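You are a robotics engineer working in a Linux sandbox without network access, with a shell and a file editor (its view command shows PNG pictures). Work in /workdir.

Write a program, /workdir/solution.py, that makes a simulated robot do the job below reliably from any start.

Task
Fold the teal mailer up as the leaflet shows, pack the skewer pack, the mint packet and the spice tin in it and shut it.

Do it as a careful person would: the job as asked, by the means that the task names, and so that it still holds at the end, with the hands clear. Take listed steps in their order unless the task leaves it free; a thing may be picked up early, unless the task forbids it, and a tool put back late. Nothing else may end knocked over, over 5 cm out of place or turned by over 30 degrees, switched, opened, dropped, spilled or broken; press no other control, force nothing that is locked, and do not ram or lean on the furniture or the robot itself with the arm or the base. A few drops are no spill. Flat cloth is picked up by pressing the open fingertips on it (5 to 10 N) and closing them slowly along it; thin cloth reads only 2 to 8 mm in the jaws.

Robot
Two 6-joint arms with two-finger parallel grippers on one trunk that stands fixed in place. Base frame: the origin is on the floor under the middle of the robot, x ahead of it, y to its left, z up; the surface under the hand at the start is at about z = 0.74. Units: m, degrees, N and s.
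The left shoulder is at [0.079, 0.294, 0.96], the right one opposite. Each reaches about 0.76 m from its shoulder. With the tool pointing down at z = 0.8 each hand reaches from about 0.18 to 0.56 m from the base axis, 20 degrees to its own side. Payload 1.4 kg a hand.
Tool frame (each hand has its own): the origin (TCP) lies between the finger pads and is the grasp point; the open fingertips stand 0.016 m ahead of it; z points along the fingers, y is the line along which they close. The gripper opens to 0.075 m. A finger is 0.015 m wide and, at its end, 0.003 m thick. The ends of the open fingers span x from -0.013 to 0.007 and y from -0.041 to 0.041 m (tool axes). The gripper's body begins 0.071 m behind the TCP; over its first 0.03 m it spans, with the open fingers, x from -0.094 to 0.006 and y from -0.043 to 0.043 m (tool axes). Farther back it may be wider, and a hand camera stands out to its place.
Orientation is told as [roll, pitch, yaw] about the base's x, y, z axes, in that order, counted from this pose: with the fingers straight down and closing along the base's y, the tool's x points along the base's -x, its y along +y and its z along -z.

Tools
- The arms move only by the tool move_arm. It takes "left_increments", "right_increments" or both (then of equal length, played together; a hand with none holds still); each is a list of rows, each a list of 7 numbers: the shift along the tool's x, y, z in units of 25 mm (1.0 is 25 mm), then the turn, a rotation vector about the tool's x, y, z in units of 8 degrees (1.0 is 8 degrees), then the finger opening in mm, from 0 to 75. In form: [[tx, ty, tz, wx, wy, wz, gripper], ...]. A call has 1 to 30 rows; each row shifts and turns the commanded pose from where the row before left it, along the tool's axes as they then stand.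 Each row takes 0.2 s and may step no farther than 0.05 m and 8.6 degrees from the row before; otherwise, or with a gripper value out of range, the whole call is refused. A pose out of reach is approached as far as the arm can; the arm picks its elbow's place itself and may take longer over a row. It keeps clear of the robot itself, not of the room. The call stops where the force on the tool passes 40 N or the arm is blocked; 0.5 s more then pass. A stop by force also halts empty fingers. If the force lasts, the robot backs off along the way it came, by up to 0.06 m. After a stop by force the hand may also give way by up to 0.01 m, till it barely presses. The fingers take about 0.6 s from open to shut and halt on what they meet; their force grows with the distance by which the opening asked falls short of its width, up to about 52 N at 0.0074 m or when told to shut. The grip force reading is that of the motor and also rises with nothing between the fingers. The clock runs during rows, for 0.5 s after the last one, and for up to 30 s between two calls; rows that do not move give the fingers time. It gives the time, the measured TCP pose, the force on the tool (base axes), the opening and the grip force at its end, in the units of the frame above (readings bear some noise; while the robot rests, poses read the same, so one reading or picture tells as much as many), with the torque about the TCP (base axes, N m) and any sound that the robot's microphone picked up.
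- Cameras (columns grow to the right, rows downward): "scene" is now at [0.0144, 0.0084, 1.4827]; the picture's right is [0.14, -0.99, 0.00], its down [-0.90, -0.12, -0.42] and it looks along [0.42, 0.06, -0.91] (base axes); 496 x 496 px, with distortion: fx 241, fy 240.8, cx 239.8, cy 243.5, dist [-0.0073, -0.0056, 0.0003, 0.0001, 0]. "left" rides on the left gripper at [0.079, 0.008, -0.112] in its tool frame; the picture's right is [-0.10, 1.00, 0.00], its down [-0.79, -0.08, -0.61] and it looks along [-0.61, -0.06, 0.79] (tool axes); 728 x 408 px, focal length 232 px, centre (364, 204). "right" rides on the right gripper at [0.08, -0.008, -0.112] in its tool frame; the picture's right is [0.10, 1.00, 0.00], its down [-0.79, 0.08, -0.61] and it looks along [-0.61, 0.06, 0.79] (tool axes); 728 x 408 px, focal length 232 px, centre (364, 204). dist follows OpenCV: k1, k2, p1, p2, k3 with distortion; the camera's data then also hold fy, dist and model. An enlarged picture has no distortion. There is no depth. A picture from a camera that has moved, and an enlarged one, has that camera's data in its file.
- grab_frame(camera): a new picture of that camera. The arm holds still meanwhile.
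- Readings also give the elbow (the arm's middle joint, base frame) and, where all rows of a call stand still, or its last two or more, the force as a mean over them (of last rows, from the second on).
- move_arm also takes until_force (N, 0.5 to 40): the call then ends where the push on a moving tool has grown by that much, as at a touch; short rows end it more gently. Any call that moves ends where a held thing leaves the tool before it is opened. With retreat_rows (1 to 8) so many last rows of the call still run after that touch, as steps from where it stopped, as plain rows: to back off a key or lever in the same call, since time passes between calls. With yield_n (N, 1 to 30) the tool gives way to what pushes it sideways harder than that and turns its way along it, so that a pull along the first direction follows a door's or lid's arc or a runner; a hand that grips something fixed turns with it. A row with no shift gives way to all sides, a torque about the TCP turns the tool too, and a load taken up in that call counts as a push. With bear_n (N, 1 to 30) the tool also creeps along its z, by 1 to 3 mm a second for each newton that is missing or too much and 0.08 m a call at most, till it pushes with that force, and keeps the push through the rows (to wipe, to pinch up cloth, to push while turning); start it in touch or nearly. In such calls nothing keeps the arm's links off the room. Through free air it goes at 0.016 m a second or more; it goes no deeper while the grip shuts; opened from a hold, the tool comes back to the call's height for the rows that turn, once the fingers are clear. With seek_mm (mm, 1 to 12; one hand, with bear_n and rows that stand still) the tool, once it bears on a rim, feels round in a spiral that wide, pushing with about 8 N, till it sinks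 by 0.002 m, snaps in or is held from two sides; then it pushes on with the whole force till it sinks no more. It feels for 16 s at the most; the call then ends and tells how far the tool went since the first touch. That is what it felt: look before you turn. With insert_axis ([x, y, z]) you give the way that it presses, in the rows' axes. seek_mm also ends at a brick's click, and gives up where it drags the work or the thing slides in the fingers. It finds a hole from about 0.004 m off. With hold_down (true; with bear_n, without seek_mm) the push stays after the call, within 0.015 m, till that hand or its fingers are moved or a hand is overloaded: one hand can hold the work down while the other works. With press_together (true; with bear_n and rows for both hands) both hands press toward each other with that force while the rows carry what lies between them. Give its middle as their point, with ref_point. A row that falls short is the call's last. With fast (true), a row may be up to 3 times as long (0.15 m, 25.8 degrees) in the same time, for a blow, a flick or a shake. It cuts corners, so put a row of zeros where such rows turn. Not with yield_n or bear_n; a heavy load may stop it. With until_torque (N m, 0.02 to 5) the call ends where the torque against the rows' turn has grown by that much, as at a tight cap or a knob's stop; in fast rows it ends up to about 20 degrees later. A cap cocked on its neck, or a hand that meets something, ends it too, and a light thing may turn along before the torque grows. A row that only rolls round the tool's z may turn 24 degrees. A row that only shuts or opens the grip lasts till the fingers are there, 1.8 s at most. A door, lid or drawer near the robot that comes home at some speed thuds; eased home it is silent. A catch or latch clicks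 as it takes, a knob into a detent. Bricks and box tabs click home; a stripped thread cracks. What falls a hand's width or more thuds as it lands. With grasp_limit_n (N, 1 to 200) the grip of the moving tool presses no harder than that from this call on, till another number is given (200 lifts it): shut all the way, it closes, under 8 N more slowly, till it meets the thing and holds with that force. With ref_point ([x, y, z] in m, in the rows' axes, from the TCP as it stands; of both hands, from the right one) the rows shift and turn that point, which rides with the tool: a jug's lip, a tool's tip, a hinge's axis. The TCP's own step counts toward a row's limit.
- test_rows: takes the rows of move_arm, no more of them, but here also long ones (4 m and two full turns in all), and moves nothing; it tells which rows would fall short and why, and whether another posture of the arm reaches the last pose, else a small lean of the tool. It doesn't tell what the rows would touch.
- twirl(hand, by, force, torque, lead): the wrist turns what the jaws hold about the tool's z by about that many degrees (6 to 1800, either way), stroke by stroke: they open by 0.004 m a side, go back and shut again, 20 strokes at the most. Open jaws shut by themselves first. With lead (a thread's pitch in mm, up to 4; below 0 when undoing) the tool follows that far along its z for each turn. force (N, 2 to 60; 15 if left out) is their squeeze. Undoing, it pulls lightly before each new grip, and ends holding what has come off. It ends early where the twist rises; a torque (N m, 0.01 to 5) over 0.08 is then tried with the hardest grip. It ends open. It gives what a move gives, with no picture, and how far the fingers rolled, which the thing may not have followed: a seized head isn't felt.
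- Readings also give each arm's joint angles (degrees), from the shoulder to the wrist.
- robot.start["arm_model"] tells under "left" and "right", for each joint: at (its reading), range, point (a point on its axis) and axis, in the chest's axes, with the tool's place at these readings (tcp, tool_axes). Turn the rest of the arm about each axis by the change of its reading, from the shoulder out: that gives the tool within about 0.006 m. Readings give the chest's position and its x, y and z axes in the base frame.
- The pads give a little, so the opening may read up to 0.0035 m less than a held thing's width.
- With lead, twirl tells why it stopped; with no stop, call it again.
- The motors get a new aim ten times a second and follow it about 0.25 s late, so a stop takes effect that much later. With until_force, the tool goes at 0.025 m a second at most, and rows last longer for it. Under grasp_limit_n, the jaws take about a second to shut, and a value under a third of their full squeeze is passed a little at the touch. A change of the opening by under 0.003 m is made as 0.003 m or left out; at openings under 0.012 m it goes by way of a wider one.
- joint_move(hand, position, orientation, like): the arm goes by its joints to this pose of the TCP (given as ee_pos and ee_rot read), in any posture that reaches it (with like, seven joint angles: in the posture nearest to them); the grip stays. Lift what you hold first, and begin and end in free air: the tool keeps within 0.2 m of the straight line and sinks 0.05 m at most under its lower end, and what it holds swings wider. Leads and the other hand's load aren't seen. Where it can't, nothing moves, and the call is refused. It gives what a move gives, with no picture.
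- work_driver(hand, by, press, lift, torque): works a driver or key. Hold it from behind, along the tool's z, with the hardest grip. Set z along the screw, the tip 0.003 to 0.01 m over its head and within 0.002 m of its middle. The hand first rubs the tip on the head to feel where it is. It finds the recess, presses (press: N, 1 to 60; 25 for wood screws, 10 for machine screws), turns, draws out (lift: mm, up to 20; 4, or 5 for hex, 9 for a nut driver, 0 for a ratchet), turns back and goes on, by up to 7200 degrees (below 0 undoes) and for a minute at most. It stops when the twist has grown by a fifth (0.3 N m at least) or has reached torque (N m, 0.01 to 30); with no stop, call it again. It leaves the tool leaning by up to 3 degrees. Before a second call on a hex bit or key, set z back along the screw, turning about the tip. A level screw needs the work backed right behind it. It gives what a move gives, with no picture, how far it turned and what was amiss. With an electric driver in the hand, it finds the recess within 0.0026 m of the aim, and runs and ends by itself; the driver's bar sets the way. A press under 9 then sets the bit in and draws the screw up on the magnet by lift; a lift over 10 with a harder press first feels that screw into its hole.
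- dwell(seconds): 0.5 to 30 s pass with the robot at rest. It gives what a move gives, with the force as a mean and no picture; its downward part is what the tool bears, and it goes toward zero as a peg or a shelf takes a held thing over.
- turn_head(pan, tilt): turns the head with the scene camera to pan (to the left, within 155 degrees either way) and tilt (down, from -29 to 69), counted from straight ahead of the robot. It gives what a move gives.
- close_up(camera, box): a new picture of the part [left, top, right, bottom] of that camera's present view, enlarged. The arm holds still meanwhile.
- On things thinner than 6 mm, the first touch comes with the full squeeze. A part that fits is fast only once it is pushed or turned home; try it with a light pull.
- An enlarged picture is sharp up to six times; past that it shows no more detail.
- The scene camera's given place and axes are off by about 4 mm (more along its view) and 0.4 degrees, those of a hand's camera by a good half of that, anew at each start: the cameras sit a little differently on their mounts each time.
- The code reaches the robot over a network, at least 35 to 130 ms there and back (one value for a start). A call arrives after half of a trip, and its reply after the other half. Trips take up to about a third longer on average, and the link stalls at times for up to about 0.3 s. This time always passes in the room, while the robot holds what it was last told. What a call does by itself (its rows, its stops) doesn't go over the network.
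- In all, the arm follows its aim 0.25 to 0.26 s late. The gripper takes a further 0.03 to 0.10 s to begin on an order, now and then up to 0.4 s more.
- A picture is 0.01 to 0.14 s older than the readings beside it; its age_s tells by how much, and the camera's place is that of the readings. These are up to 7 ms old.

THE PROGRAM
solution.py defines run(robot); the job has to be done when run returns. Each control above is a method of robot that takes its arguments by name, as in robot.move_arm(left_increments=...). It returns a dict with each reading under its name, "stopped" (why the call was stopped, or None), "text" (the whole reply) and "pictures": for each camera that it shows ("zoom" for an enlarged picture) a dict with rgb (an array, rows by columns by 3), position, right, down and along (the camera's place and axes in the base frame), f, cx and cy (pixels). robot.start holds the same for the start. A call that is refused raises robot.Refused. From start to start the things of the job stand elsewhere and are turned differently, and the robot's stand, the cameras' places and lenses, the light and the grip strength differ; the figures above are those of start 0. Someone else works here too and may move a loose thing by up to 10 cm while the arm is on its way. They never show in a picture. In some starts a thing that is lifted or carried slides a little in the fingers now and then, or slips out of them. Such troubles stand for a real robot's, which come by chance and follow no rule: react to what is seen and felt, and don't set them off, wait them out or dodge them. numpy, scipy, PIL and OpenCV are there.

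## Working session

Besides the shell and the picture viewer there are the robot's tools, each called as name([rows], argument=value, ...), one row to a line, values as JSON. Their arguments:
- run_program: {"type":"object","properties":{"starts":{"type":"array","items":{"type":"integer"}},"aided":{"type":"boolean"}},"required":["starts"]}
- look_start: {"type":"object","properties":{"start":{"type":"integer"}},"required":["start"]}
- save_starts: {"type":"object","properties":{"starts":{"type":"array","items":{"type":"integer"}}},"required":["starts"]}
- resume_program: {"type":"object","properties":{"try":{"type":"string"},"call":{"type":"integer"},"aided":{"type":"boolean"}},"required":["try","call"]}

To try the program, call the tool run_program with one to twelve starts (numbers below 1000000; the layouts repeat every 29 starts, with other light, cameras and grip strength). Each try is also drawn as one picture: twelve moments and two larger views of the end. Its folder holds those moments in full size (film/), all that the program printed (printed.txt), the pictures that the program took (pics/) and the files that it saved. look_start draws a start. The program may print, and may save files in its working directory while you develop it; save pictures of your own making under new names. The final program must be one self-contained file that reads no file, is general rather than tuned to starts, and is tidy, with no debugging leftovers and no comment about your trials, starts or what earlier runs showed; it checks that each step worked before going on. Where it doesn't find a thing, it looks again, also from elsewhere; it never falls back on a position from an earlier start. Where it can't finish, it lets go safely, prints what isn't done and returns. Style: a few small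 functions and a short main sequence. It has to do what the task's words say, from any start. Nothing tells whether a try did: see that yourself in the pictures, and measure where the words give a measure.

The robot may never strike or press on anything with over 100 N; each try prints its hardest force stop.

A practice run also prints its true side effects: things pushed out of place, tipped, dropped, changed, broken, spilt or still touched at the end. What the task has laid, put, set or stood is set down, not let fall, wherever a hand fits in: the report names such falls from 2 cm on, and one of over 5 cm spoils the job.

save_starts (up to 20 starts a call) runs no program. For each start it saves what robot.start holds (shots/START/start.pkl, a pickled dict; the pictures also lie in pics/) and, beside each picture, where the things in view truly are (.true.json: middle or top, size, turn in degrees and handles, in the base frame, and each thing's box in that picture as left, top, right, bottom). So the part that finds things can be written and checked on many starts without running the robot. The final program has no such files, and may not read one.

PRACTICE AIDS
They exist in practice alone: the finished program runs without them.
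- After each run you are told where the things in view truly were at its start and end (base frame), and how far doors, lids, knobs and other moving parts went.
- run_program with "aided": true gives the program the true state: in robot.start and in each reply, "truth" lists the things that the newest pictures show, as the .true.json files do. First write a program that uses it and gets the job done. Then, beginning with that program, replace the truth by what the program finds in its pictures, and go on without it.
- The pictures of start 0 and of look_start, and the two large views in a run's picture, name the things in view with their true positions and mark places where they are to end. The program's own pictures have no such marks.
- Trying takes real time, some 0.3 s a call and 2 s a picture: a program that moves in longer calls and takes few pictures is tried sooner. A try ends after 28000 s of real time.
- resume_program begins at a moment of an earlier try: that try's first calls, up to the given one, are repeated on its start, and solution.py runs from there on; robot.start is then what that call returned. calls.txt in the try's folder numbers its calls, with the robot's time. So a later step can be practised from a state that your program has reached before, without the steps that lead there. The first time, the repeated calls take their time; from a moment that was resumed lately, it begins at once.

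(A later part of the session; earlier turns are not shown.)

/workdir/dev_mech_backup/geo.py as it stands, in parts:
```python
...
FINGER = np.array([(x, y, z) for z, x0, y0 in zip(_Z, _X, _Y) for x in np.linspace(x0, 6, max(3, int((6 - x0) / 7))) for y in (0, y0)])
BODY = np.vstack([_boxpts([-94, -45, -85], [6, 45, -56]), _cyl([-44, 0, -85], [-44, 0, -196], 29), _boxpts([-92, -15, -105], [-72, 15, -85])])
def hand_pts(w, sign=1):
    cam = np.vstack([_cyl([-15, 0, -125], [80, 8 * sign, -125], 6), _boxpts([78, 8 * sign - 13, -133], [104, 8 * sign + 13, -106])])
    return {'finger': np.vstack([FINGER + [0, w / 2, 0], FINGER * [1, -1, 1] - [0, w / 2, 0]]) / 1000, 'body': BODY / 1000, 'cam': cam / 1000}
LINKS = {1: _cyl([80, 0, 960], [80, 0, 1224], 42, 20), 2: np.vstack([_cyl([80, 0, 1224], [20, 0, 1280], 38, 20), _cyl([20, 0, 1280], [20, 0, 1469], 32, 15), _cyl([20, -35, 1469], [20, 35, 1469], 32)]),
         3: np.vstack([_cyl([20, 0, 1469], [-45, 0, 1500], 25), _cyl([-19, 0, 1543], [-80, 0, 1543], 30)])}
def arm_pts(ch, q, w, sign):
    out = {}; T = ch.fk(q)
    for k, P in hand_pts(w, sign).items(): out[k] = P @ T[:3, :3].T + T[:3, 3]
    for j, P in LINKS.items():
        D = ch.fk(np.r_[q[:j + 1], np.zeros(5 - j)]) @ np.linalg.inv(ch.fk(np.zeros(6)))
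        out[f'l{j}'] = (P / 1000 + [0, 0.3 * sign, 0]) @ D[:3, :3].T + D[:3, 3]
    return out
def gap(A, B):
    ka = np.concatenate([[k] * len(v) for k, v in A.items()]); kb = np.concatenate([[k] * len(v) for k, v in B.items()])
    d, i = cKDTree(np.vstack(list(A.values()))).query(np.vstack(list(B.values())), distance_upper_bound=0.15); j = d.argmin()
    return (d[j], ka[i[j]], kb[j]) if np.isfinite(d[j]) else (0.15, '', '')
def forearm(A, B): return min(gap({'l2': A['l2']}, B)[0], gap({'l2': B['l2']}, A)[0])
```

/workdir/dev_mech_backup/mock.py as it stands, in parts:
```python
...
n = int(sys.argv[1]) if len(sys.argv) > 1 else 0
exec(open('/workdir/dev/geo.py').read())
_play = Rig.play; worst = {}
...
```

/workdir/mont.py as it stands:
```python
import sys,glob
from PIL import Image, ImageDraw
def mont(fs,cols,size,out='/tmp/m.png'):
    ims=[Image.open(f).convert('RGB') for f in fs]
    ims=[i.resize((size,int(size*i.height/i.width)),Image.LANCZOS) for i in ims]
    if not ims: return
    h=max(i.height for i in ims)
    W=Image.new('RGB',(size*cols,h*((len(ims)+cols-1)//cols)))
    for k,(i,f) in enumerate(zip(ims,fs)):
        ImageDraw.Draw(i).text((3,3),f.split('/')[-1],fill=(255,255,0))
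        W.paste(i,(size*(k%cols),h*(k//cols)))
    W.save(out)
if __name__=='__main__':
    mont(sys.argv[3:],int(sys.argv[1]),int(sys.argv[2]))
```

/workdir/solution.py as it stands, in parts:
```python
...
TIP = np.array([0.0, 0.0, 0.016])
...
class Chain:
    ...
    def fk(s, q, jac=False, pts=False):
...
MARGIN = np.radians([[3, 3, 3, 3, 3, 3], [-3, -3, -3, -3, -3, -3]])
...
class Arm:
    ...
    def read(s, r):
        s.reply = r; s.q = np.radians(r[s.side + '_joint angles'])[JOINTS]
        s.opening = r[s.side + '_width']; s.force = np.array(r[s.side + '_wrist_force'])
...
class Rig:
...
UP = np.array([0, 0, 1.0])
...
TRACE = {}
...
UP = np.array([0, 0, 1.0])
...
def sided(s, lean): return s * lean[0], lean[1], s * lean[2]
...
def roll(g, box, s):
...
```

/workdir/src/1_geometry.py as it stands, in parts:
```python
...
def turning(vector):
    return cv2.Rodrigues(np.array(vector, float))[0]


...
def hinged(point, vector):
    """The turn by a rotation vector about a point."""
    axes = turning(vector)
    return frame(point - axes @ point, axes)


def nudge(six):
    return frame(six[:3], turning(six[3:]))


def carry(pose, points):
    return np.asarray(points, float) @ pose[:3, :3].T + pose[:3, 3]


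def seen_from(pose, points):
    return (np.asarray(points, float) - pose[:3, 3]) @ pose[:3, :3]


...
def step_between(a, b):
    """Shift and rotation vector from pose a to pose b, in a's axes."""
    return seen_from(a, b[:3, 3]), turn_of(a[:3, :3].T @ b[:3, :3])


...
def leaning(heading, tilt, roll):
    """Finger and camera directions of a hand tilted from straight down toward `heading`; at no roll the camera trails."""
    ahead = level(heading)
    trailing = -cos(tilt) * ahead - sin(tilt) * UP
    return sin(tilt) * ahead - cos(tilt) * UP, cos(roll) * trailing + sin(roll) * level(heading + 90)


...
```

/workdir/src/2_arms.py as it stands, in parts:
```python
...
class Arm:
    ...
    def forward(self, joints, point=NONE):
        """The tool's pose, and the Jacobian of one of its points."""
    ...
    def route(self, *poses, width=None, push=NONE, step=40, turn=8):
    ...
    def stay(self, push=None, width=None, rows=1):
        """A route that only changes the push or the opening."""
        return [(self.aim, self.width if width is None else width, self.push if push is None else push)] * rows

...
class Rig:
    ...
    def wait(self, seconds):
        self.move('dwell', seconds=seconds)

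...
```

```bash
cd /workdir && cat > src/3_mailer.py <<'E'

# ---------------------------------------------------------------- the mailer

CARD = 3.0


class Panel:
    """A stiff part of the blank: its corners (u, v) when flat, and the crease on which it hangs from its parent."""

    def __init__(self, parent, crease, corners):
        self.parent, self.corners = parent, np.array(corners, float)
        self.pivot = np.array([*crease, CARD / 2])
        self.axis = np.cross(self.pivot * [1, 1, 0], UP) / max(np.hypot(*crease), 1)
        self.rim, self.outward = outline(self.corners)
        normals = np.unique(self.outward.round(6), axis=0)
        self.sides = np.c_[normals, -(self.corners @ normals.T).max(0)]

    def covers(self, points):
        return (points[:, :2] @ self.sides[:, :2].T + self.sides[:, 2]).max(1) <= 0


def outline(corners, spacing=3.0):
    """Points along a convex polygon, and their outward normals."""
    points, normals = [], []
    for a, b in zip(corners, np.roll(corners, -1, 0)):
        length = np.linalg.norm(b - a)
        count = int(length / spacing) + 1
        normal = np.array([b[1] - a[1], a[0] - b[0]]) / length
        points += list(a + np.outer(np.arange(count) + 0.5, b - a) / count)
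        normals += [normal * np.sign(normal @ (a - corners.mean(0)))] * count
    return np.array(points), np.array(normals)


def lay_out_blank():
    def both(half):
        return half + [(u, -v) for u, v in half[::-1]]

    panels = {
        'base': Panel(None, (0, 0), both([(-61.5, 103), (61.5, 103)])),
        'front': Panel('base', (-61.5, 0), both([(-131.5, 100), (-61.5, 100)])),
        'back': Panel('base', (61.5, 0), both([(61.5, 100), (131.5, 100)])),
        'lid': Panel('back', (131.5, 0), both([(131.5, 91.5), (252, 91.5)])),
        'tuck': Panel('lid', (252, 0), both([(252, 87.5), (300, 87.5), (310, 83), (316, 76), (318, 67)]))}
    wing = [(135, 91.5), (138, 103), (142, 112), (149, 122), (160, 135), (175, 146.5), (187, 153.5), (224, 153.5), (247, 91.5)]
    for side in (1, -1):
        for name, parent, corners in (
                ('front ear', 'front', [(-64, 100), (-129.5, 100), (-128, 132), (-113, 157), (-64, 157)]),
                ('back ear', 'back', [(64, 100), (129.5, 100), (128, 132), (113, 157), (64, 157)]),
                ('wing', 'lid', wing),
                ('outer', 'base', [(-63, 103), (-63, 174), (63, 174), (63, 103)]),
                ('top', ('outer', side), [(-59, 174), (-59, 181), (59, 181), (59, 174)]),
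                ('inner', ('top', side), [(-58.5, 181), (-56, 249), (56, 249), (58.5, 181)])):
            panels[name, side] = Panel(parent, (0, side * corners[0][1]), [(u, side * v) for u, v in corners])
    return panels


PANELS = lay_out_blank()
for panel in PANELS.values():
    panel.creased = np.any([other.covers(panel.rim + panel.outward) for other in PANELS.values()], 0)


class Mailer:
    """Where the mailer stands (x, y, heading of u) and how far each panel is folded."""

    def __init__(self, place, angles=None):
        self.place, self.angles = np.array(place, float), angles or dict.fromkeys(PANELS, 0.0)
        self.frames = {'base': frame([*place[:2], TABLE], turning(np.radians(place[2]) * UP))}

    def bent(self, angles):
        return Mailer(self.place, {**self.angles, **angles})

    def moved(self, place):
        return Mailer(place, self.angles)

    def frame(self, name):
        if name not in self.frames:
            panel = PANELS[name]
            self.frames[name] = self.frame(panel.parent) @ hinged(panel.pivot, np.radians(self.angles[name]) * panel.axis)
        return self.frames[name]

    def point(self, point, name='base'):
        """A point of the flat blank, as the named panel carries it."""
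        return carry(self.frame(name), point)

    def way(self, direction, name='base'):
        return self.frame(name)[:3, :3] @ np.array(direction, float)

    def local(self, point):
        return seen_from(self.frames['base'], point)

    def tool(self, point, along, camera, tip=TIP, name='base'):
        return self.frame(name) @ tool(np.array(point, float), along, camera, tip)

    def hand(self, point, lean, tip=TIP):
        return self.tool(point, *leaning(*lean), tip)

    def first_hit(self, eye, points):
        """How far along the way from the eye to each point the first panel lies (1 at the point)."""
        first = np.full(len(points), np.inf)
        for name, panel in PANELS.items():
            start, ends = seen_from(self.frame(name), eye), seen_from(self.frame(name), points)
            share = (start[2] - CARD / 2) / (start[2] - ends[:, 2] + 1e-9)
            hit = panel.covers(start + share[:, None] * (ends - start)) & (share > 0)
            first[hit] = np.minimum(first, share)[hit]
        return first

    def rims(self, eye, inset=0.0):
        """Points along the panels' rims, on the faces that look toward the eye."""
        points = []
        for name, panel in PANELS.items():
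            face = CARD * (seen_from(self.frame(name), eye)[2] > CARD / 2)
            points.append(self.point(np.c_[panel.rim - inset * panel.outward, np.full(len(panel.rim), face)], name))
        return np.vstack(points)

    def rims_in_sight(self, eye):
        """Which rim points show: cut edges that nothing hides, and creases against the table."""
        creased = np.concatenate([panel.creased for panel in PANELS.values()])
        shown = self.first_hit(eye, self.rims(eye, 1.0)) > 0.996
        shown[creased & shown] = np.isinf(self.first_hit(eye, self.rims(eye, -4.0)[creased & shown]))
        return shown

E
cat > dev/c1.py <<'E'
import pickle
LOOKS = [((300, 170, 200), (-20, 5, 0)), ((420, 150, 140), (-60, 25, 30)), ((410, 150, 140), (-90, 15, 0)), ((450, 220, 140), (0, 35, 0)),
         ((500, 150, 140), (-45, 45, -60)), ((420, 190, 140), (-65, 50, -90)), ((340, 150, 140), (-85, 50, -60)), ((320, 190, 160), (-20, 15, -70)),
         ((330, 200, 140), (-40, 10, 75)), ((540, 200, 150), (-30, 40, 0))]
def swing(rig):
    routes = {}
    for a in rig.arms:
        end = a.solve(tool(np.array([310, 300 * a.side, 960.]), *leaning(0, 0, 0)), a.aim); end[0] = -a.side * np.radians(68); end[5] = 0
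        routes[a] = [(q, 75, NONE) for q in np.linspace(a.aim, end, 14)[1:]]
    rig.play(routes)
def run(robot):
    rig = Rig(robot); out = {'start': robot.start, 'pics': []}
    robot.turn_head(pan=0, tilt=61); swing(rig); rig.wait(0.5)
    out['scene'] = robot.grab_frame(camera='scene')
    out['wide'] = robot.close_up(camera='scene', box=[0, 140, 496, 350])
    out['zooms'] = [robot.close_up(camera='scene', box=b) for b in ([140, 130, 340, 330], [30, 150, 220, 340], [290, 150, 480, 340])]
    for (x, y, h), lean in LOOKS:
        rig.play({a: a.route(tool(np.array([x, a.side * y, TABLE + h]), *leaning(*sided(a.side, *lean)))) for a in rig.arms})
        for a in rig.arms: out['pics'].append((a.name, rig.reply, robot.grab_frame(camera=a.name)))
    pickle.dump(out, open('data.pkl', 'wb'))
E
cat > dev/mock2.py <<'E'
"""dry run of solution.py on an ideal robot: python3 dev/mock2.py [start]"""
import sys, json, pickle, numpy as np, os
os.chdir('/tmp')
MOCK = True
exec(compile(open('/workdir/solution.py').read(), 'solution.py', 'exec'))
n = int(sys.argv[1]) if len(sys.argv) > 1 else 0
exec(open('/workdir/dev/geo2.py').read())
_play = Rig.play; worst = {}; TRACE = {}; BENT = [None]; LOW = []
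def where():
    f = sys._getframe(2)
    while f.f_code.co_name in ('go', 'reach', 'play', 'route', '<listcomp>', '<lambda>', '<dictcomp>', 'insist', 'follow', 'solve', 'logged', 'together'): f = f.f_back
    return f'{f.f_code.co_name}:{f.f_lineno}<{f.f_back.f_code.co_name}:{f.f_back.f_lineno}'
def _check(g, state, box, key):
    P = {a: arm_pts(a, q + a.offsets, w) for a, (q, w, f) in state.items()}
    C = {a: arm_pts(a, q + a.forward(q)[1][:3].T @ f / STIFFNESS + np.where(a.drift > 0, FRICTION[0], -FRICTION[1]) * a.drift, w) for a, (q, w, f) in state.items()}
    def note(kind, d, lim, what):
        if d < lim and d < worst.get((key, kind), (9e9,))[0]: worst[key, kind] = (d, what)
    d, a, b = gap(*P.values()); note('arms', d, 20, f'{a}-{b}')
    d, a, b = gap(*C.values()); note('ARMS CMD', d, 12, f'{a}-{b}')
    note('FOREARM CMD', forearm(*C.values()), 45, '')
    for a, parts in C.items():
        X = np.vstack([v for k, v in parts.items() if k != 'l1']); note('TRUNK CMD', np.maximum(np.hypot(X[:, 0], np.maximum(abs(X[:, 1]) - 120, 0)) - 150, X[:, 2] - 920).min(), 15, a.name)
    for a, parts in P.items():
        for k, X in parts.items():
            if box is not None: LOW.append((key, box.local(X[X[:, 2] < TABLE + 24])))
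            if k == 'finger': X = X.reshape(2, len(FINGER), 3)[:, FINGER[:, 2] < -25].reshape(-1, 3)
            if k != 'l1': note('table', X[:, 2].min() - 740, 8, a.name + ' ' + k)
            if box is not None and k != 'l1':
                for nme, panel in PANELS.items():
                    Y = seen_from(box.frame(nme), X); Y = Y[abs(Y[:, 2] - 1.5) < 5]
                    if len(Y) and panel.covers(Y).any(): note(f'hit {nme}', abs(Y[panel.covers(Y), 2] - 1.5).min(), 5, a.name + ' ' + k + f' {box.angles[nme]:.0f}')
def play(g, routes):
    n = max(map(len, routes.values())); key = where()
    for i in sorted({*range(0, n, 2), n - 1}):
        st = {a: routes[a][min(i, len(routes[a]) - 1)] if a in routes else a.stay()[0] for a in g.arms}
        box = globals().get('TRUE', [None])[0]
        for q, _, _ in st.values():
            if q.tobytes() in TRACE and box is not None: box = TRUE[0] = box.bent(TRACE[q.tobytes()])
        _check(g, st, box, key)
    return _play(g, routes)
Rig.play = play
_solve = Arm.solve; _bent = Mailer.bent
def bent(box, angles): BENT[0] = angles; return _bent(box, angles)
Mailer.bent = bent
def solve(a, T, q, *k, **kw):
    try: q = _solve(a, T, q, *k, **kw)
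    except Trouble:
        if not (k or kw): print('UNREACHABLE', where(), a.name, T[:3, 3].round(), T[:3, 2].round(2), np.degrees(q).round())
        raise
    if sys._getframe(1).f_code.co_name == 'follow' and BENT[0]: TRACE[q.tobytes()] = BENT[0]
    BENT[0] = None
    turned = np.degrees(np.linalg.norm(step_between(a.forward(q + a.offsets)[0], T)[1])); key = (where(), 'leaned')
    if turned > 3 and turned > worst.get(key, (0,))[0] and not (k or kw): worst[key] = (turned, a.name + str(np.degrees(q).round()))
    return q
Arm.solve = solve
class Robot:
    Refused = RuntimeError
    def __init__(s):
        s.start = pickle.load(open(f'/workdir/shots/{n}/start.pkl', 'rb')); T = {}
        for c in ('scene', 'left', 'right'):
            for t in json.load(open(f'/workdir/shots/{n}/pics/000_{c}.true.json'))['things']: T[t['name']] = t
        s.things = T; s.r = dict(s.start); s.t = 0; s.rig = Rig(s)
        s.q = {a: a.joints for a in s.rig.arms}; s.qc = dict(s.q); s.cmd = {a: a.order for a in s.rig.arms}
    def move_arm(s, **kw):
        for a in s.rig.arms:
            h = a.name
            for r in kw.get(h + '_increments', []):
                assert np.linalg.norm(r[:3]) <= 2 and np.linalg.norm(r[3:6]) <= 8.6 / 8 and 0 <= r[6] <= 75, r
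                s.cmd[a] = s.cmd[a] @ nudge(np.r_[np.array(r[:3]) * 25, np.radians(np.array(r[3:6]) * 8)])
                lim = a.limits.copy(); a.limits = lim - MARGIN
                try: s.qc[a] = _solve(a, s.cmd[a], s.qc[a], 2)
                except Trouble: print('MOCK short', h, s.cmd[a][:3, 3])
                a.limits = lim
                s.q[a] = np.clip(s.q[a], s.qc[a] - FRICTION[0], s.qc[a] - FRICTION[1]); s.r[h + '_width'] = max(r[6], 2.5) / 1000
            F = a.forward(s.q[a])[0]; s.r[h + '_ee_pos'] = list(F[:3, 3] / 1000); s.r[h + '_ee_rot'] = list(Rotation.from_matrix(F[:3, :3] * [-1, 1, -1]).as_euler('xyz', degrees=True))
            s.r[h + '_joint angles'] = list(np.insert(np.degrees(s.q[a]), 2, 0))
        s.t += 0.6 + 0.2 * max(len(kw.get(h + '_increments', [])) for h in ('left', 'right')); s.r['time_s'] = round(s.t, 1); s.r['sound'] = 'click, click'
        return dict(s.r)
    def dwell(s, seconds): s.t += seconds; return dict(s.r)
    def joint_move(s, **kw): return dict(s.r)
    def turn_head(s, **kw): return dict(s.r)
    def grab_frame(s, camera): return {'pictures': {camera: s.start['pictures'][camera]}}
    def close_up(s, camera, box): return {'pictures': {'zoom': s.start['pictures'][camera]}}
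if os.path.exists('log.txt'): os.remove('log.txt')
r = Robot()
if os.path.exists('/workdir/dev/mockhooks.py') and 'Job' in globals(): exec(open('/workdir/dev/mockhooks.py').read())
try: run(r)
finally:
    for (k, kind), (d, what) in worst.items(): print(k, kind, round(d), what)
    pickle.dump(LOW, open('/tmp/low.pkl', 'wb'))
print('mock ok', round(r.t), 's')
E
python3 - <<'P'
s=open('/workdir/dev/geo.py').read()
s=s.replace("/ 1000, 'body': BODY / 1000, 'cam': cam / 1000}",", 'body': BODY, 'cam': cam}")
s=s.replace("def arm_pts(ch, q, w, sign):\n    out = {}; T = ch.fk(q)","def arm_pts(ch, q, w):\n    out = {}; sign = ch.side; T = ch.forward(q)[0]\n    if not hasattr(ch, 'inv0'): ch.inv0 = np.linalg.inv(ch.forward(np.zeros(6))[0])")
s=s.replace("ch.fk(np.r_[q[:j + 1], np.zeros(5 - j)]) @ np.linalg.inv(ch.fk(np.zeros(6)))","ch.forward(np.r_[q[:j + 1], np.zeros(5 - j)])[0] @ ch.inv0").replace("(P / 1000 + [0, 0.3 * sign, 0])","(P + [0, 300 * sign, 0])").replace("distance_upper_bound=0.15","distance_upper_bound=150").replace("(0.15, '', '')","(150, '', '')")
open('/workdir/dev/geo2.py','w').write(s)
P
cat src/1*.py src/2*.py src/3*.py dev/c1.py > solution.py; for n in 0 16 14; do python3 dev/mock2.py $n 2>&1 | tail -12; done
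```

```text
mock ok 31 s
mock ok 31 s
mock ok 31 s
```

```bash
cd /workdir && sed -i 's/end\[0\] = -a.side \* np.radians(68)/end[0] = -np.radians(68)/' dev/c1.py && cat src/1*.py src/2*.py src/3*.py dev/c1.py > solution.py; for n in 0 16 14; do python3 dev/mock2.py $n 2>&1 | tail -12; done; python3 mont.py 4 400 shots/{0,12,13,21,2,9,15,27}/pics/000_scene.png
```

```text
mock ok 31 s
mock ok 30 s
mock ok 32 s
```

View /tmp/m.png

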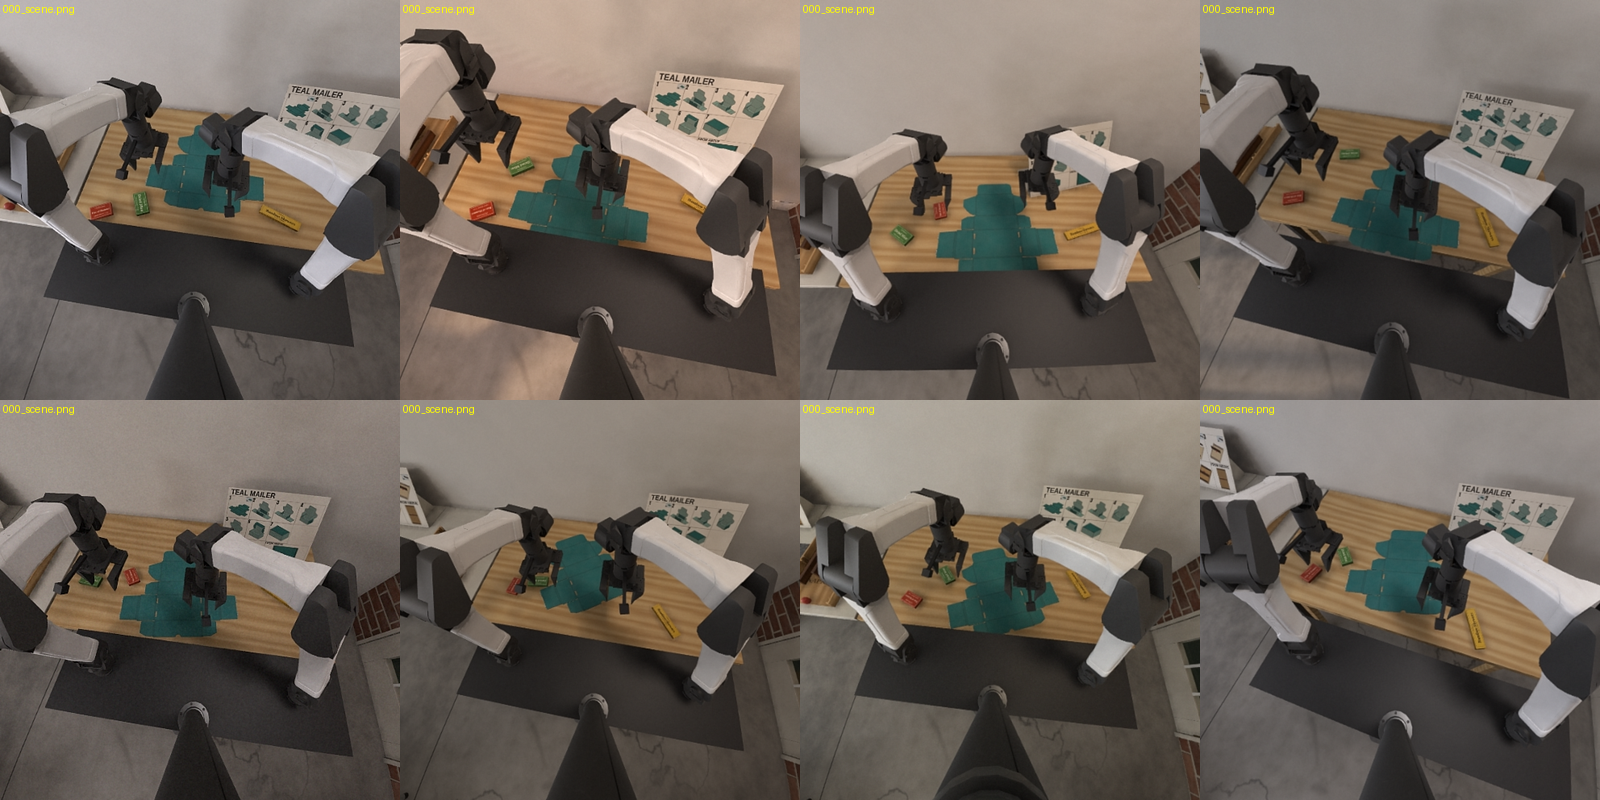

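run_program(starts=[0,6,12,14,23,24], aided=true)

```text
start 0: the program ran to its end; ended at 36 s after 38 calls; force stops 0; side effects: none; picture: runs/063_start0/film.png
truly, at the start (base frame, m): teal mailer middle [0.424, 0.016, 0.741], turned -90.0 degrees; skewer pack middle [0.3, -0.295, 0.748], turned -112.0 degrees; teal mailer inside top [0.428, 0.016, 0.743], turned -90.0 degrees; mint packet middle [0.284, 0.262, 0.748], turned -157.0 degrees; spice tin middle [0.228, 0.411, 0.748], turned -64.0 degrees; teal mailer left front ear middle [0.329, 0.144, 0.741], turned to -0.0 degrees (shut 90.0, open 0.0); teal mailer front wall middle [0.327, 0.017, 0.741], turned to 0.0 degrees (shut 90.0, open 0.0); teal mailer right front ear middle [0.327, -0.111, 0.741], turned to -0.0 degrees (shut 90.0, open 0.0); teal mailer left wall top middle [0.425, 0.194, 0.741], turned to 0.0 degrees (shut 90.0, open 0.0); teal mailer left inner wall middle [0.425, 0.232, 0.741], turned to 0.0 degrees (shut 90.0, open 0.0); teal mailer left outer wall middle [0.425, 0.155, 0.741], turned to 0.0 degrees (shut 90.0, open 0.0); teal mailer right outer wall middle [0.423, -0.123, 0.741], turned to 0.0 degrees (shut 90.0, open 0.0); teal mailer right wall top middle [0.423, -0.162, 0.741], turned to 0.0 degrees (shut 90.0, open 0.0); teal mailer left back ear middle [0.52, 0.143, 0.741], turned to 0.0 degrees (shut 90.0, open 0.0); teal mailer right inner wall middle [0.422, -0.2, 0.741], turned to 0.0 degrees (shut 90.0, open 0.0); teal mailer right back ear middle [0.519, -0.112, 0.741], turned to 0.0 degrees (shut 90.0, open 0.0)
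truly, at the end (base frame, m): teal mailer middle [0.424, 0.016, 0.741], turned -90.0 degrees; skewer pack middle [0.3, -0.295, 0.748], turned -112.0 degrees; teal mailer inside top [0.428, 0.016, 0.743], turned -90.0 degrees; mint packet middle [0.284, 0.262, 0.748], turned -157.0 degrees; spice tin middle [0.228, 0.411, 0.748], turned -64.0 degrees; teal mailer left back ear middle [0.52, 0.143, 0.741], turned to 0.0 degrees (shut 90.0, open 0.0); teal mailer right back ear middle [0.519, -0.112, 0.741], turned to 0.0 degrees (shut 90.0, open 0.0); teal mailer right inner wall middle [0.422, -0.2, 0.741], turned to 0.0 degrees (shut 90.0, open 0.0); teal mailer right wall top middle [0.423, -0.162, 0.741], turned to 0.0 degrees (shut 90.0, open 0.0); teal mailer left wall top middle [0.425, 0.194, 0.741], turned to 0.0 degrees (shut 90.0, open 0.0); teal mailer left inner wall middle [0.425, 0.232, 0.741], turned to 0.0 degrees (shut 90.0, open 0.0); teal mailer left outer wall middle [0.425, 0.155, 0.741], turned to 0.0 degrees (shut 90.0, open 0.0); teal mailer left lid wing middle [0.617, 0.133, 0.741], turned to 0.0 degrees (shut 90.0, open 0.0); teal mailer right outer wall middle [0.423, -0.123, 0.741], turned to 0.0 degrees (shut 90.0, open 0.0); teal mailer right lid wing middle [0.616, -0.104, 0.741], turned to 0.0 degrees (shut 90.0, open 0.0); teal mailer back wall middle [0.521, 0.015, 0.741], turned to -0.0 degrees (shut 90.0, open 0.0)
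truly, parts that move: teal mailer left front ear turns from 90 (shut) to 0 (open) degrees: -0 at the start, -0 to -0 on the way, -0 at the end; teal mailer front wall turns from 90 (shut) to 0 (open) degrees: 0 at the start, 0 to 0 on the way, 0 at the end; teal mailer right front ear turns from 90 (shut) to 0 (open) degrees: -0 at the start, -0 to -0 on the way, -0 at the end; teal mailer left wall top turns from 90 (shut) to 0 (open) degrees: 0 at the start, 0 to 0 on the way, 0 at the end; teal mailer left inner wall turns from 90 (shut) to 0 (open) degrees: 0 at the start, 0 to 0 on the way, 0 at the end; teal mailer left outer wall turns from 90 (shut) to 0 (open) degrees: 0 at the start, 0 to 0 on the way, 0 at the end; teal mailer right outer wall turns from 90 (shut) to 0 (open) degrees: 0 at the start, 0 to 0 on the way, 0 at the end; teal mailer right wall top turns from 90 (shut) to 0 (open) degrees: 0 at the start, 0 to 0 on the way, 0 at the end

start 6: the program ran to its end; ended at 33 s after 38 calls; force stops 0; side effects: none; picture: runs/063_start6/film.png
truly, at the start (base frame, m): teal mailer middle [0.46, -0.041, 0.741], turned 80.0 degrees; skewer pack middle [0.382, -0.5, 0.748], turned -1.0 degrees; teal mailer inside top [0.456, -0.041, 0.743], turned 80.0 degrees; mint packet middle [0.421, 0.279, 0.748], turned -42.0 degrees; spice tin middle [0.278, 0.358, 0.748], turned 36.0 degrees; teal mailer left back ear middle [0.343, -0.149, 0.741], turned to 0.0 degrees (shut 90.0, open 0.0); teal mailer right back ear middle [0.389, 0.102, 0.741], turned to 0.0 degrees (shut 90.0, open 0.0); teal mailer left outer wall middle [0.435, -0.178, 0.741], turned to 0.0 degrees (shut 90.0, open 0.0); teal mailer left wall top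 middle [0.428, -0.216, 0.741], turned to 0.0 degrees (shut 90.0, open 0.0); teal mailer right lid wing middle [0.292, 0.11, 0.741], turned to 0.0 degrees (shut 90.0, open 0.0); teal mailer left inner wall middle [0.421, -0.254, 0.741], turned to 0.0 degrees (shut 90.0, open 0.0); teal mailer left lid wing middle [0.249, -0.123, 0.741], turned to 0.0 degrees (shut 90.0, open 0.0); teal mailer back wall middle [0.365, -0.024, 0.741], turned to -0.0 degrees (shut 90.0, open 0.0); teal mailer right wall top middle [0.492, 0.134, 0.741], turned to 0.0 degrees (shut 90.0, open 0.0); teal mailer right inner wall middle [0.499, 0.171, 0.741], turned to 0.0 degrees (shut 90.0, open 0.0); teal mailer right outer wall middle [0.485, 0.095, 0.741], turned to 0.0 degrees (shut 90.0, open 0.0)
truly, at the end (base frame, m): teal mailer middle [0.46, -0.041, 0.741], turned 80.0 degrees; skewer pack middle [0.382, -0.5, 0.748], turned -1.0 degrees; teal mailer inside top [0.456, -0.041, 0.743], turned 80.0 degrees; mint packet middle [0.421, 0.279, 0.748], turned -42.0 degrees; spice tin middle [0.278, 0.358, 0.748], turned 36.0 degrees; teal mailer right inner wall middle [0.499, 0.171, 0.741], turned to 0.0 degrees (shut 90.0, open 0.0); teal mailer left front ear middle [0.531, -0.184, 0.741], turned to -0.0 degrees (shut 90.0, open 0.0); teal mailer right wall top middle [0.492, 0.134, 0.741], turned to 0.0 degrees (shut 90.0, open 0.0); teal mailer left outer wall middle [0.435, -0.178, 0.741], turned to 0.0 degrees (shut 90.0, open 0.0); teal mailer left wall top middle [0.428, -0.216, 0.741], turned to 0.0 degrees (shut 90.0, open 0.0); teal mailer right outer wall middle [0.485, 0.095, 0.741], turned to 0.0 degrees (shut 90.0, open 0.0); teal mailer left inner wall middle [0.421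, -0.254, 0.741], turned to 0.0 degrees (shut 90.0, open 0.0); teal mailer right front ear middle [0.577, 0.067, 0.741], turned to -0.0 degrees (shut 90.0, open 0.0); teal mailer front wall middle [0.555, -0.059, 0.741], turned to 0.0 degrees (shut 90.0, open 0.0); teal mailer right back ear middle [0.389, 0.102, 0.741], turned to 0.0 degrees (shut 90.0, open 0.0); teal mailer left back ear middle [0.343, -0.149, 0.741], turned to 0.0 degrees (shut 90.0, open 0.0)
truly, parts that move: teal mailer left back ear turns from 90 (shut) to 0 (open) degrees: 0 at the start, 0 to 0 on the way, 0 at the end; teal mailer right back ear turns from 90 (shut) to 0 (open) degrees: 0 at the start, 0 to 0 on the way, 0 at the end; teal mailer left outer wall turns from 90 (shut) to 0 (open) degrees: 0 at the start, 0 to 0 on the way, 0 at the end; teal mailer left wall top turns from 90 (shut) to 0 (open) degrees: 0 at the start, 0 to 0 on the way, 0 at the end; teal mailer right lid wing turns from 90 (shut) to 0 (open) degrees: 0 at the start, 0 to 0 on the way, 0 at the end; teal mailer left inner wall turns from 90 (shut) to 0 (open) degrees: 0 at the start, 0 to 0 on the way, 0 at the end; teal mailer left lid wing turns from 90 (shut) to 0 (open) degrees: 0 at the start, 0 to 0 on the way, 0 at the end; teal mailer back wall turns from 90 (shut) to 0 (open) degrees: -0 at the start, -0 to -0 on the way, -0 at the end

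start 12: the program ran to its end; ended at 37 s after 38 calls; force stops 0; side effects: none; picture: runs/063_start12/film.png
truly, at the start (base frame, m): teal mailer middle [0.276, 0.117, 0.741], turned -91.0 degrees; skewer pack middle [0.376, -0.327, 0.748], turned -115.0 degrees; teal mailer inside top [0.28, 0.117, 0.743], turned -91.0 degrees; mint packet middle [0.438, 0.386, 0.748], turned 128.0 degrees; spice tin middle [0.227, 0.463, 0.748], turned 122.0 degrees; teal mailer right outer wall middle [0.274, -0.022, 0.741], turned to 0.0 degrees (shut 90.0, open 0.0); teal mailer right front ear middle [0.178, -0.009, 0.741], turned to -0.0 degrees (shut 90.0, open 0.0); teal mailer right wall top middle [0.273, -0.061, 0.741], turned to 0.0 degrees (shut 90.0, open 0.0); teal mailer front wall middle [0.179, 0.119, 0.741], turned to 0.0 degrees (shut 90.0, open 0.0); teal mailer right back ear middle [0.37, -0.012, 0.741], turned to 0.0 degrees (shut 90.0, open 0.0); teal mailer back wall middle [0.373, 0.115, 0.741], turned to -0.0 degrees (shut 90.0, open 0.0); teal mailer right inner wall middle [0.273, -0.099, 0.741], turned to 0.0 degrees (shut 90.0, open 0.0); teal mailer left inner wall middle [0.28, 0.333, 0.741], turned to 0.0 degrees (shut 90.0, open 0.0); teal mailer left wall top middle [0.279, 0.295, 0.741], turned to 0.0 degrees (shut 90.0, open 0.0); teal mailer right lid wing middle [0.467, -0.005, 0.741], turned to 0.0 degrees (shut 90.0, open 0.0); teal mailer left outer wall middle [0.278, 0.256, 0.741], turned to 0.0 degrees (shut 90.0, open 0.0)
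truly, at the end (base frame, m): teal mailer middle [0.276, 0.117, 0.741], turned -91.0 degrees; skewer pack middle [0.376, -0.327, 0.748], turned -115.0 degrees; teal mailer inside top [0.28, 0.117, 0.743], turned -91.0 degrees; mint packet middle [0.438, 0.386, 0.748], turned 128.0 degrees; spice tin middle [0.227, 0.463, 0.748], turned 122.0 degrees; teal mailer left lid wing middle [0.471, 0.232, 0.741], turned to 0.0 degrees (shut 90.0, open 0.0); teal mailer tuck flap middle [0.56, 0.112, 0.741], turned to -0.0 degrees (shut 90.0, open 0.0); teal mailer lid middle [0.469, 0.114, 0.741], turned to -0.0 degrees (shut 90.0, open 0.0); leaflet middle [0.688, -0.287, 0.873], turned -89.0 degrees; teal mailer left back ear middle [0.374, 0.243, 0.741], turned to 0.0 degrees (shut 90.0, open 0.0); teal mailer back wall middle [0.373, 0.115, 0.741], turned to -0.0 degrees (shut 90.0, open 0.0); teal mailer right lid wing middle [0.467, -0.005, 0.741], turned to 0.0 degrees (shut 90.0, open 0.0); teal mailer right back ear middle [0.37, -0.012, 0.741], turned to 0.0 degrees (shut 90.0, open 0.0); teal mailer left outer wall middle [0.278, 0.256, 0.741], turned to 0.0 degrees (shut 90.0, open 0.0); teal mailer left wall top middle [0.279, 0.295, 0.741], turned to 0.0 degrees (shut 90.0, open 0.0); teal mailer left inner wall middle [0.28, 0.333, 0.741], turned to 0.0 degrees (shut 90.0, open 0.0)
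truly, parts that move: teal mailer right outer wall turns from 90 (shut) to 0 (open) degrees: 0 at the start, 0 to 0 on the way, 0 at the end; teal mailer right front ear turns from 90 (shut) to 0 (open) degrees: -0 at the start, -0 to -0 on the way, -0 at the end; teal mailer right wall top turns from 90 (shut) to 0 (open) degrees: 0 at the start, 0 to 0 on the way, 0 at the end; teal mailer front wall turns from 90 (shut) to 0 (open) degrees: 0 at the start, 0 to 0 on the way, 0 at the end; teal mailer right back ear turns from 90 (shut) to 0 (open) degrees: 0 at the start, 0 to 0 on the way, 0 at the end; teal mailer back wall turns from 90 (shut) to 0 (open) degrees: -0 at the start, -0 to -0 on the way, -0 at the end; teal mailer right inner wall turns from 90 (shut) to 0 (open) degrees: 0 at the start, 0 to 0 on the way, 0 at the end; teal mailer left inner wall turns from 90 (shut) to 0 (open) degrees: 0 at the start, 0 to 0 on the way, 0 at the end

start 14: the program ran to its end; ended at 39 s after 38 calls; force stops 0; side effects: none; picture: runs/063_start14/film.png
truly, at the start (base frame, m): teal mailer middle [0.544, 0.289, 0.741], turned 144.0 degrees; skewer pack middle [0.434, -0.202, 0.748], turned 96.0 degrees; teal mailer inside top [0.541, 0.286, 0.743], turned 144.0 degrees; mint packet middle [0.662, 0.565, 0.748], turned 73.0 degrees; spice tin middle [0.466, 0.577, 0.748], turned -54.0 degrees; teal mailer tuck flap middle [0.375, 0.06, 0.741], turned to -0.0 degrees (shut 90.0, open 0.0); teal mailer right lid wing middle [0.334, 0.204, 0.741], turned to 0.0 degrees (shut 90.0, open 0.0); teal mailer lid middle [0.43, 0.134, 0.741], turned to -0.0 degrees (shut 90.0, open 0.0); teal mailer right back ear middle [0.384,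 0.288, 0.741], turned to 0.0 degrees (shut 90.0, open 0.0); teal mailer right inner wall middle [0.37, 0.417, 0.741], turned to 0.0 degrees (shut 90.0, open 0.0); teal mailer right wall top middle [0.401, 0.395, 0.741], turned to 0.0 degrees (shut 90.0, open 0.0); teal mailer left lid wing middle [0.525, 0.064, 0.741], turned to 0.0 degrees (shut 90.0, open 0.0); teal mailer right outer wall middle [0.432, 0.372, 0.741], turned to 0.0 degrees (shut 90.0, open 0.0); teal mailer back wall middle [0.486, 0.211, 0.741], turned to -0.0 degrees (shut 90.0, open 0.0); teal mailer right front ear middle [0.498, 0.442, 0.741], turned to -0.0 degrees (shut 90.0, open 0.0); teal mailer left back ear middle [0.59, 0.136, 0.741], turned to 0.0 degrees (shut 90.0, open 0.0)
truly, at the end (base frame, m): teal mailer middle [0.544, 0.289, 0.741], turned 144.0 degrees; skewer pack middle [0.434, -0.202, 0.748], turned 96.0 degrees; teal mailer inside top [0.541, 0.286, 0.743], turned 144.0 degrees; mint packet middle [0.662, 0.565, 0.748], turned 73.0 degrees; spice tin middle [0.466, 0.577, 0.748], turned -54.0 degrees; teal mailer back wall middle [0.486, 0.211, 0.741], turned to -0.0 degrees (shut 90.0, open 0.0); teal mailer left back ear middle [0.59, 0.136, 0.741], turned to 0.0 degrees (shut 90.0, open 0.0); teal mailer left outer wall middle [0.656, 0.207, 0.741], turned to 0.0 degrees (shut 90.0, open 0.0); teal mailer lid middle [0.43, 0.134, 0.741], turned to -0.0 degrees (shut 90.0, open 0.0); teal mailer left lid wing middle [0.525, 0.064, 0.741], turned to 0.0 degrees (shut 90.0, open 0.0); teal mailer left wall top middle [0.687, 0.184, 0.741], turned to 0.0 degrees (shut 90.0, open 0.0); teal mailer right back ear middle [0.384, 0.288, 0.741], turned to 0.0 degrees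 (shut 90.0, open 0.0); teal mailer front wall middle [0.601, 0.367, 0.741], turned to 0.0 degrees (shut 90.0, open 0.0); teal mailer left inner wall middle [0.718, 0.161, 0.741], turned to 0.0 degrees (shut 90.0, open 0.0); teal mailer left front ear middle [0.703, 0.29, 0.741], turned to -0.0 degrees (shut 90.0, open 0.0); teal mailer right outer wall middle [0.432, 0.372, 0.741], turned to 0.0 degrees (shut 90.0, open 0.0)
truly, parts that move: teal mailer tuck flap turns from 90 (shut) to 0 (open) degrees: -0 at the start, -0 to -0 on the way, -0 at the end; teal mailer right lid wing turns from 90 (shut) to 0 (open) degrees: 0 at the start, 0 to 0 on the way, 0 at the end; teal mailer lid turns from 90 (shut) to 0 (open) degrees: -0 at the start, -0 to -0 on the way, -0 at the end; teal mailer right back ear turns from 90 (shut) to 0 (open) degrees: 0 at the start, 0 to 0 on the way, 0 at the end; teal mailer right inner wall turns from 90 (shut) to 0 (open) degrees: 0 at the start, 0 to 0 on the way, 0 at the end; teal mailer right wall top turns from 90 (shut) to 0 (open) degrees: 0 at the start, 0 to 0 on the way, 0 at the end; teal mailer left lid wing turns from 90 (shut) to 0 (open) degrees: 0 at the start, 0 to 0 on the way, 0 at the end; teal mailer right outer wall turns from 90 (shut) to 0 (open) degrees: 0 at the start, 0 to 0 on the way, 0 at the end

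start 23: the program ran to its end; ended at 36 s after 38 calls; force stops 0; side effects: none; picture: runs/063_start23/film.png
truly, at the start (base frame, m): teal mailer middle [0.488, 0.293, 0.741], turned 179.0 degrees; skewer pack middle [0.474, -0.168, 0.748], turned 47.0 degrees; teal mailer inside top [0.488, 0.289, 0.743], turned 179.0 degrees; mint packet middle [0.507, 0.525, 0.748], turned 98.0 degrees; spice tin middle [0.307, 0.529, 0.748], turned -102.0 degrees; teal mailer right front ear middle [0.362, 0.391, 0.741], turned to -0.0 degrees (shut 90.0, open 0.0); teal mailer right lid wing middle [0.366, 0.102, 0.741], turned to 0.0 degrees (shut 90.0, open 0.0); teal mailer right wall top middle [0.31, 0.296, 0.741], turned to 0.0 degrees (shut 90.0, open 0.0); teal mailer right inner wall middle [0.272, 0.297, 0.741], turned to 0.0 degrees (shut 90.0, open 0.0); teal mailer right outer wall middle [0.349, 0.295, 0.741], turned to -0.0 degrees (shut 90.0, open 0.0); teal mailer right back ear middle [0.358, 0.199, 0.741], turned to 0.0 degrees (shut 90.0, open 0.0); teal mailer tuck flap middle [0.483, 0.009, 0.741], turned to -0.0 degrees (shut 90.0, open 0.0); teal mailer front wall middle [0.49, 0.389, 0.741], turned to 0.0 degrees (shut 90.0, open 0.0); teal mailer lid middle [0.484, 0.1, 0.741], turned to -0.0 degrees (shut 90.0, open 0.0); teal mailer back wall middle [0.486, 0.196, 0.741], turned to -0.0 degrees (shut 90.0, open 0.0); teal mailer left front ear middle [0.617, 0.386, 0.741], turned to -0.0 degrees (shut 90.0, open 0.0)
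truly, at the end (base frame, m): teal mailer middle [0.488, 0.293, 0.741], turned 179.0 degrees; skewer pack middle [0.474, -0.168, 0.748], turned 47.0 degrees; teal mailer inside top [0.488, 0.289, 0.743], turned 179.0 degrees; mint packet middle [0.507, 0.525, 0.748], turned 98.0 degrees; spice tin middle [0.307, 0.529, 0.748], turned -102.0 degrees; teal mailer back wall middle [0.486, 0.196, 0.741], turned to -0.0 degrees (shut 90.0, open 0.0); teal mailer left back ear middle [0.614, 0.195, 0.741], turned to 0.0 degrees (shut 90.0, open 0.0); leaflet middle [0.705, -0.224, 0.873], turned -102.0 degrees; teal mailer lid middle [0.484, 0.1, 0.741], turned to -0.0 degrees (shut 90.0, open 0.0); teal mailer left outer wall middle [0.627, 0.29, 0.741], turned to 0.0 degrees (shut 90.0, open 0.0); teal mailer left lid wing middle [0.603, 0.098, 0.741], turned to 0.0 degrees (shut 90.0, open 0.0); teal mailer left wall top middle [0.666, 0.289, 0.741], turned to 0.0 degrees (shut 90.0, open 0.0); teal mailer right back ear middle [0.358, 0.199, 0.741], turned to 0.0 degrees (shut 90.0, open 0.0); teal mailer front wall middle [0.49, 0.389, 0.741], turned to 0.0 degrees (shut 90.0, open 0.0); teal mailer right lid wing middle [0.366, 0.102, 0.741], turned to 0.0 degrees (shut 90.0, open 0.0); teal mailer left inner wall middle [0.704, 0.289, 0.741], turned to 0.0 degrees (shut 90.0, open 0.0)
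truly, parts that move: teal mailer right front ear turns from 90 (shut) to 0 (open) degrees: -0 at the start, -0 to -0 on the way, -0 at the end; teal mailer right lid wing turns from 90 (shut) to 0 (open) degrees: 0 at the start, 0 to 0 on the way, 0 at the end; teal mailer right wall top turns from 90 (shut) to 0 (open) degrees: 0 at the start, 0 to 0 on the way, 0 at the end; teal mailer right inner wall turns from 90 (shut) to 0 (open) degrees: 0 at the start, 0 to 0 on the way, 0 at the end; teal mailer right outer wall turns from 90 (shut) to 0 (open) degrees: -0 at the start, -0 to -0 on the way, -0 at the end; teal mailer right back ear turns from 90 (shut) to 0 (open) degrees: 0 at the start, 0 to 0 on the way, 0 at the end; teal mailer tuck flap turns from 90 (shut) to 0 (open) degrees: -0 at the start, -0 to -0 on the way, -0 at the end; teal mailer front wall turns from 90 (shut) to 0 (open) degrees: 0 at the start, 0 to 0 on the way, 0 at the end

start 24: the program ran to its end; ended at 36 s after 38 calls; force stops 0; side effects: none; picture: runs/063_start24/film.png
truly, at the start (base frame, m): teal mailer middle [0.553, -0.102, 0.741], turned 64.0 degrees; skewer pack middle [0.492, -0.446, 0.748], turned 2.0 degrees; teal mailer inside top [0.55, -0.1, 0.743], turned 64.0 degrees; mint packet middle [0.609, 0.277, 0.748], turned 82.0 degrees; spice tin middle [0.461, 0.35, 0.748], turned -156.0 degrees; teal mailer tuck flap middle [0.297, 0.021, 0.741], turned to -0.0 degrees (shut 90.0, open 0.0); teal mailer right lid wing middle [0.431, 0.089, 0.741], turned to 0.0 degrees (shut 90.0, open 0.0); teal mailer lid middle [0.38, -0.019, 0.741], turned to -0.0 degrees (shut 90.0, open 0.0); teal mailer right back ear middle [0.522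, 0.055, 0.741], turned to 0.0 degrees (shut 90.0, open 0.0); teal mailer back wall middle [0.466, -0.06, 0.741], turned to -0.0 degrees (shut 90.0, open 0.0); teal mailer left lid wing middle [0.328, -0.125, 0.741], turned to 0.0 degrees (shut 90.0, open 0.0); teal mailer left inner wall middle [0.46, -0.297, 0.741], turned to 0.0 degrees (shut 90.0, open 0.0); teal mailer left back ear middle [0.412, -0.175, 0.741], turned to 0.0 degrees (shut 90.0, open 0.0); teal mailer right outer wall middle [0.614, 0.024, 0.741], turned to 0.0 degrees (shut 90.0, open 0.0); teal mailer right wall top middle [0.63, 0.059, 0.741], turned to 0.0 degrees (shut 90.0, open 0.0); teal mailer right inner wall middle [0.647, 0.093, 0.741], turned to 0.0 degrees (shut 90.0, open 0.0)
truly, at the end (base frame, m): teal mailer middle [0.553, -0.102, 0.741], turned 64.0 degrees; skewer pack middle [0.492, -0.446, 0.748], turned 2.0 degrees; teal mailer inside top [0.55, -0.1, 0.743], turned 64.0 degrees; mint packet middle [0.609, 0.277, 0.748], turned 82.0 degrees; spice tin middle [0.461, 0.35, 0.748], turned -156.0 degrees; teal mailer left outer wall middle [0.493, -0.227, 0.741], turned to 0.0 degrees (shut 90.0, open 0.0); teal mailer left front ear middle [0.585, -0.258, 0.741], turned to -0.0 degrees (shut 90.0, open 0.0); teal mailer left wall top middle [0.477, -0.262, 0.741], turned to 0.0 degrees (shut 90.0, open 0.0); teal mailer left inner wall middle [0.46, -0.297, 0.741], turned to 0.0 degrees (shut 90.0, open 0.0); teal mailer left back ear middle [0.412, -0.175, 0.741], turned to 0.0 degrees (shut 90.0, open 0.0); teal mailer front wall middle [0.641, -0.143, 0.741], turned to 0.0 degrees (shut 90.0, open 0.0); teal mailer right lid wing middle [0.431, 0.089, 0.741], turned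 to 0.0 degrees (shut 90.0, open 0.0); teal mailer right back ear middle [0.522, 0.055, 0.741], turned to 0.0 degrees (shut 90.0, open 0.0); teal mailer back wall middle [0.466, -0.06, 0.741], turned to -0.0 degrees (shut 90.0, open 0.0); teal mailer right inner wall middle [0.647, 0.093, 0.741], turned to 0.0 degrees (shut 90.0, open 0.0); teal mailer right wall top middle [0.63, 0.059, 0.741], turned to 0.0 degrees (shut 90.0, open 0.0)
truly, parts that move: teal mailer tuck flap turns from 90 (shut) to 0 (open) degrees: -0 at the start, -0 to -0 on the way, -0 at the end; teal mailer right lid wing turns from 90 (shut) to 0 (open) degrees: 0 at the start, 0 to 0 on the way, 0 at the end; teal mailer lid turns from 90 (shut) to 0 (open) degrees: -0 at the start, -0 to -0 on the way, -0 at the end; teal mailer right back ear turns from 90 (shut) to 0 (open) degrees: 0 at the start, 0 to 0 on the way, 0 at the end; teal mailer back wall turns from 90 (shut) to 0 (open) degrees: -0 at the start, -0 to -0 on the way, -0 at the end; teal mailer left lid wing turns from 90 (shut) to 0 (open) degrees: 0 at the start, 0 to 0 on the way, 0 at the end; teal mailer left inner wall turns from 90 (shut) to 0 (open) degrees: 0 at the start, 0 to 0 on the way, 0 at the end; teal mailer left back ear turns from 90 (shut) to 0 (open) degrees: 0 at the start, 0 to 0 on the way, 0 at the end
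```

```bash
cd /workdir; python3 - <<'P'
import pickle,numpy as np,cv2
np.set_printoptions(precision=3,suppress=True,linewidth=200)
ims=[]
for n in (0,6,12,14,23,24):
    d=pickle.load(open(f'runs/063_start{n}/data.pkl','rb'))
    w=d['wide']['pictures']['zoom']; print(n,w['rgb'].shape,{k:np.round(v,2) for k,v in w.items() if k in('f','cx','cy','along')}, d['scene']['pictures']['scene']['along'])
    for _,_,p in d['pics']+[(0,0,d['scene']),(0,0,d['wide'])]+[(0,0,z) for z in d['zooms']]:
        t=[t for t in p.get('truth',[]) if t['name']=='leaflet']
        if t: print(t[0]); break
    ims.append(cv2.resize(w['rgb'][...,::-1],(744,315)))
cv2.imwrite('/tmp/m.png',np.vstack([np.hstack(ims[i:i+2]) for i in (0,2,4)]))
print(d['zooms'][1]['text'][:600]); print({k:v for k,v in d['zooms'][1]['pictures']['zoom'].items() if k!='rgb'})
P
```

```text
0 (496, 496, 3) {'along': array([ 0.49,  0.  , -0.87]), 'f': np.float64(236.4), 'cx': np.float64(239.4), 'cy': np.float64(246.5)} [ 0.486  0.001 -0.874]
6 (496, 496, 3) {'along': array([ 0.48, -0.  , -0.88]), 'f': np.float64(206.7), 'cx': np.float64(239.1), 'cy': np.float64(246.5)} [ 0.484 -0.001 -0.875]
12 (496, 496, 3) {'along': array([ 0.49, -0.  , -0.87]), 'f': np.float64(263.8), 'cx': np.float64(239.6), 'cy': np.float64(246.5)} [ 0.485 -0.    -0.874]
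{'name': 'leaflet', 'centre': [0.688, -0.287, 0.873], 'size': [0.42, 0.193, 0.265], 'yaw': -89.0, 'tilt': 0, 'foot_top_z': [0.74, 1.005]}
14 (496, 496, 3) {'along': array([ 0.49,  0.  , -0.87]), 'f': np.float64(258.7), 'cx': np.float64(239.5), 'cy': np.float64(246.5)} [ 0.486  0.    -0.874]
23 (496, 496, 3) {'along': array([ 0.49,  0.  , -0.87]), 'f': np.float64(212.5), 'cx': np.float64(239.2), 'cy': np.float64(246.5)} [ 0.486  0.001 -0.874]
{'name': 'leaflet', 'centre': [0.705, -0.224, 0.873], 'size': [0.42, 0.193, 0.265], 'yaw': -102.0, 'tilt': 0, 'foot_top_z': [0.74, 1.005]}
24 (496, 496, 3) {'along': array([ 0.48, -0.  , -0.88]), 'f': np.float64(241.0), 'cx': np.float64(239.4), 'cy': np.float64(246.5)} [ 0.484 -0.    -0.875]
2.58 times; it has an f, cx and cy of its own
{'position': array([ 0.02 , -0.   ,  1.487]), 'right': array([-0.001, -1.   ,  0.   ]), 'down': array([-0.875,  0.   , -0.484]), 'along': array([ 0.484, -0.   , -0.875]), 'f': 632.6, 'cx': 546.8, 'cy': 244.2, 'age_s': 0.044}
```

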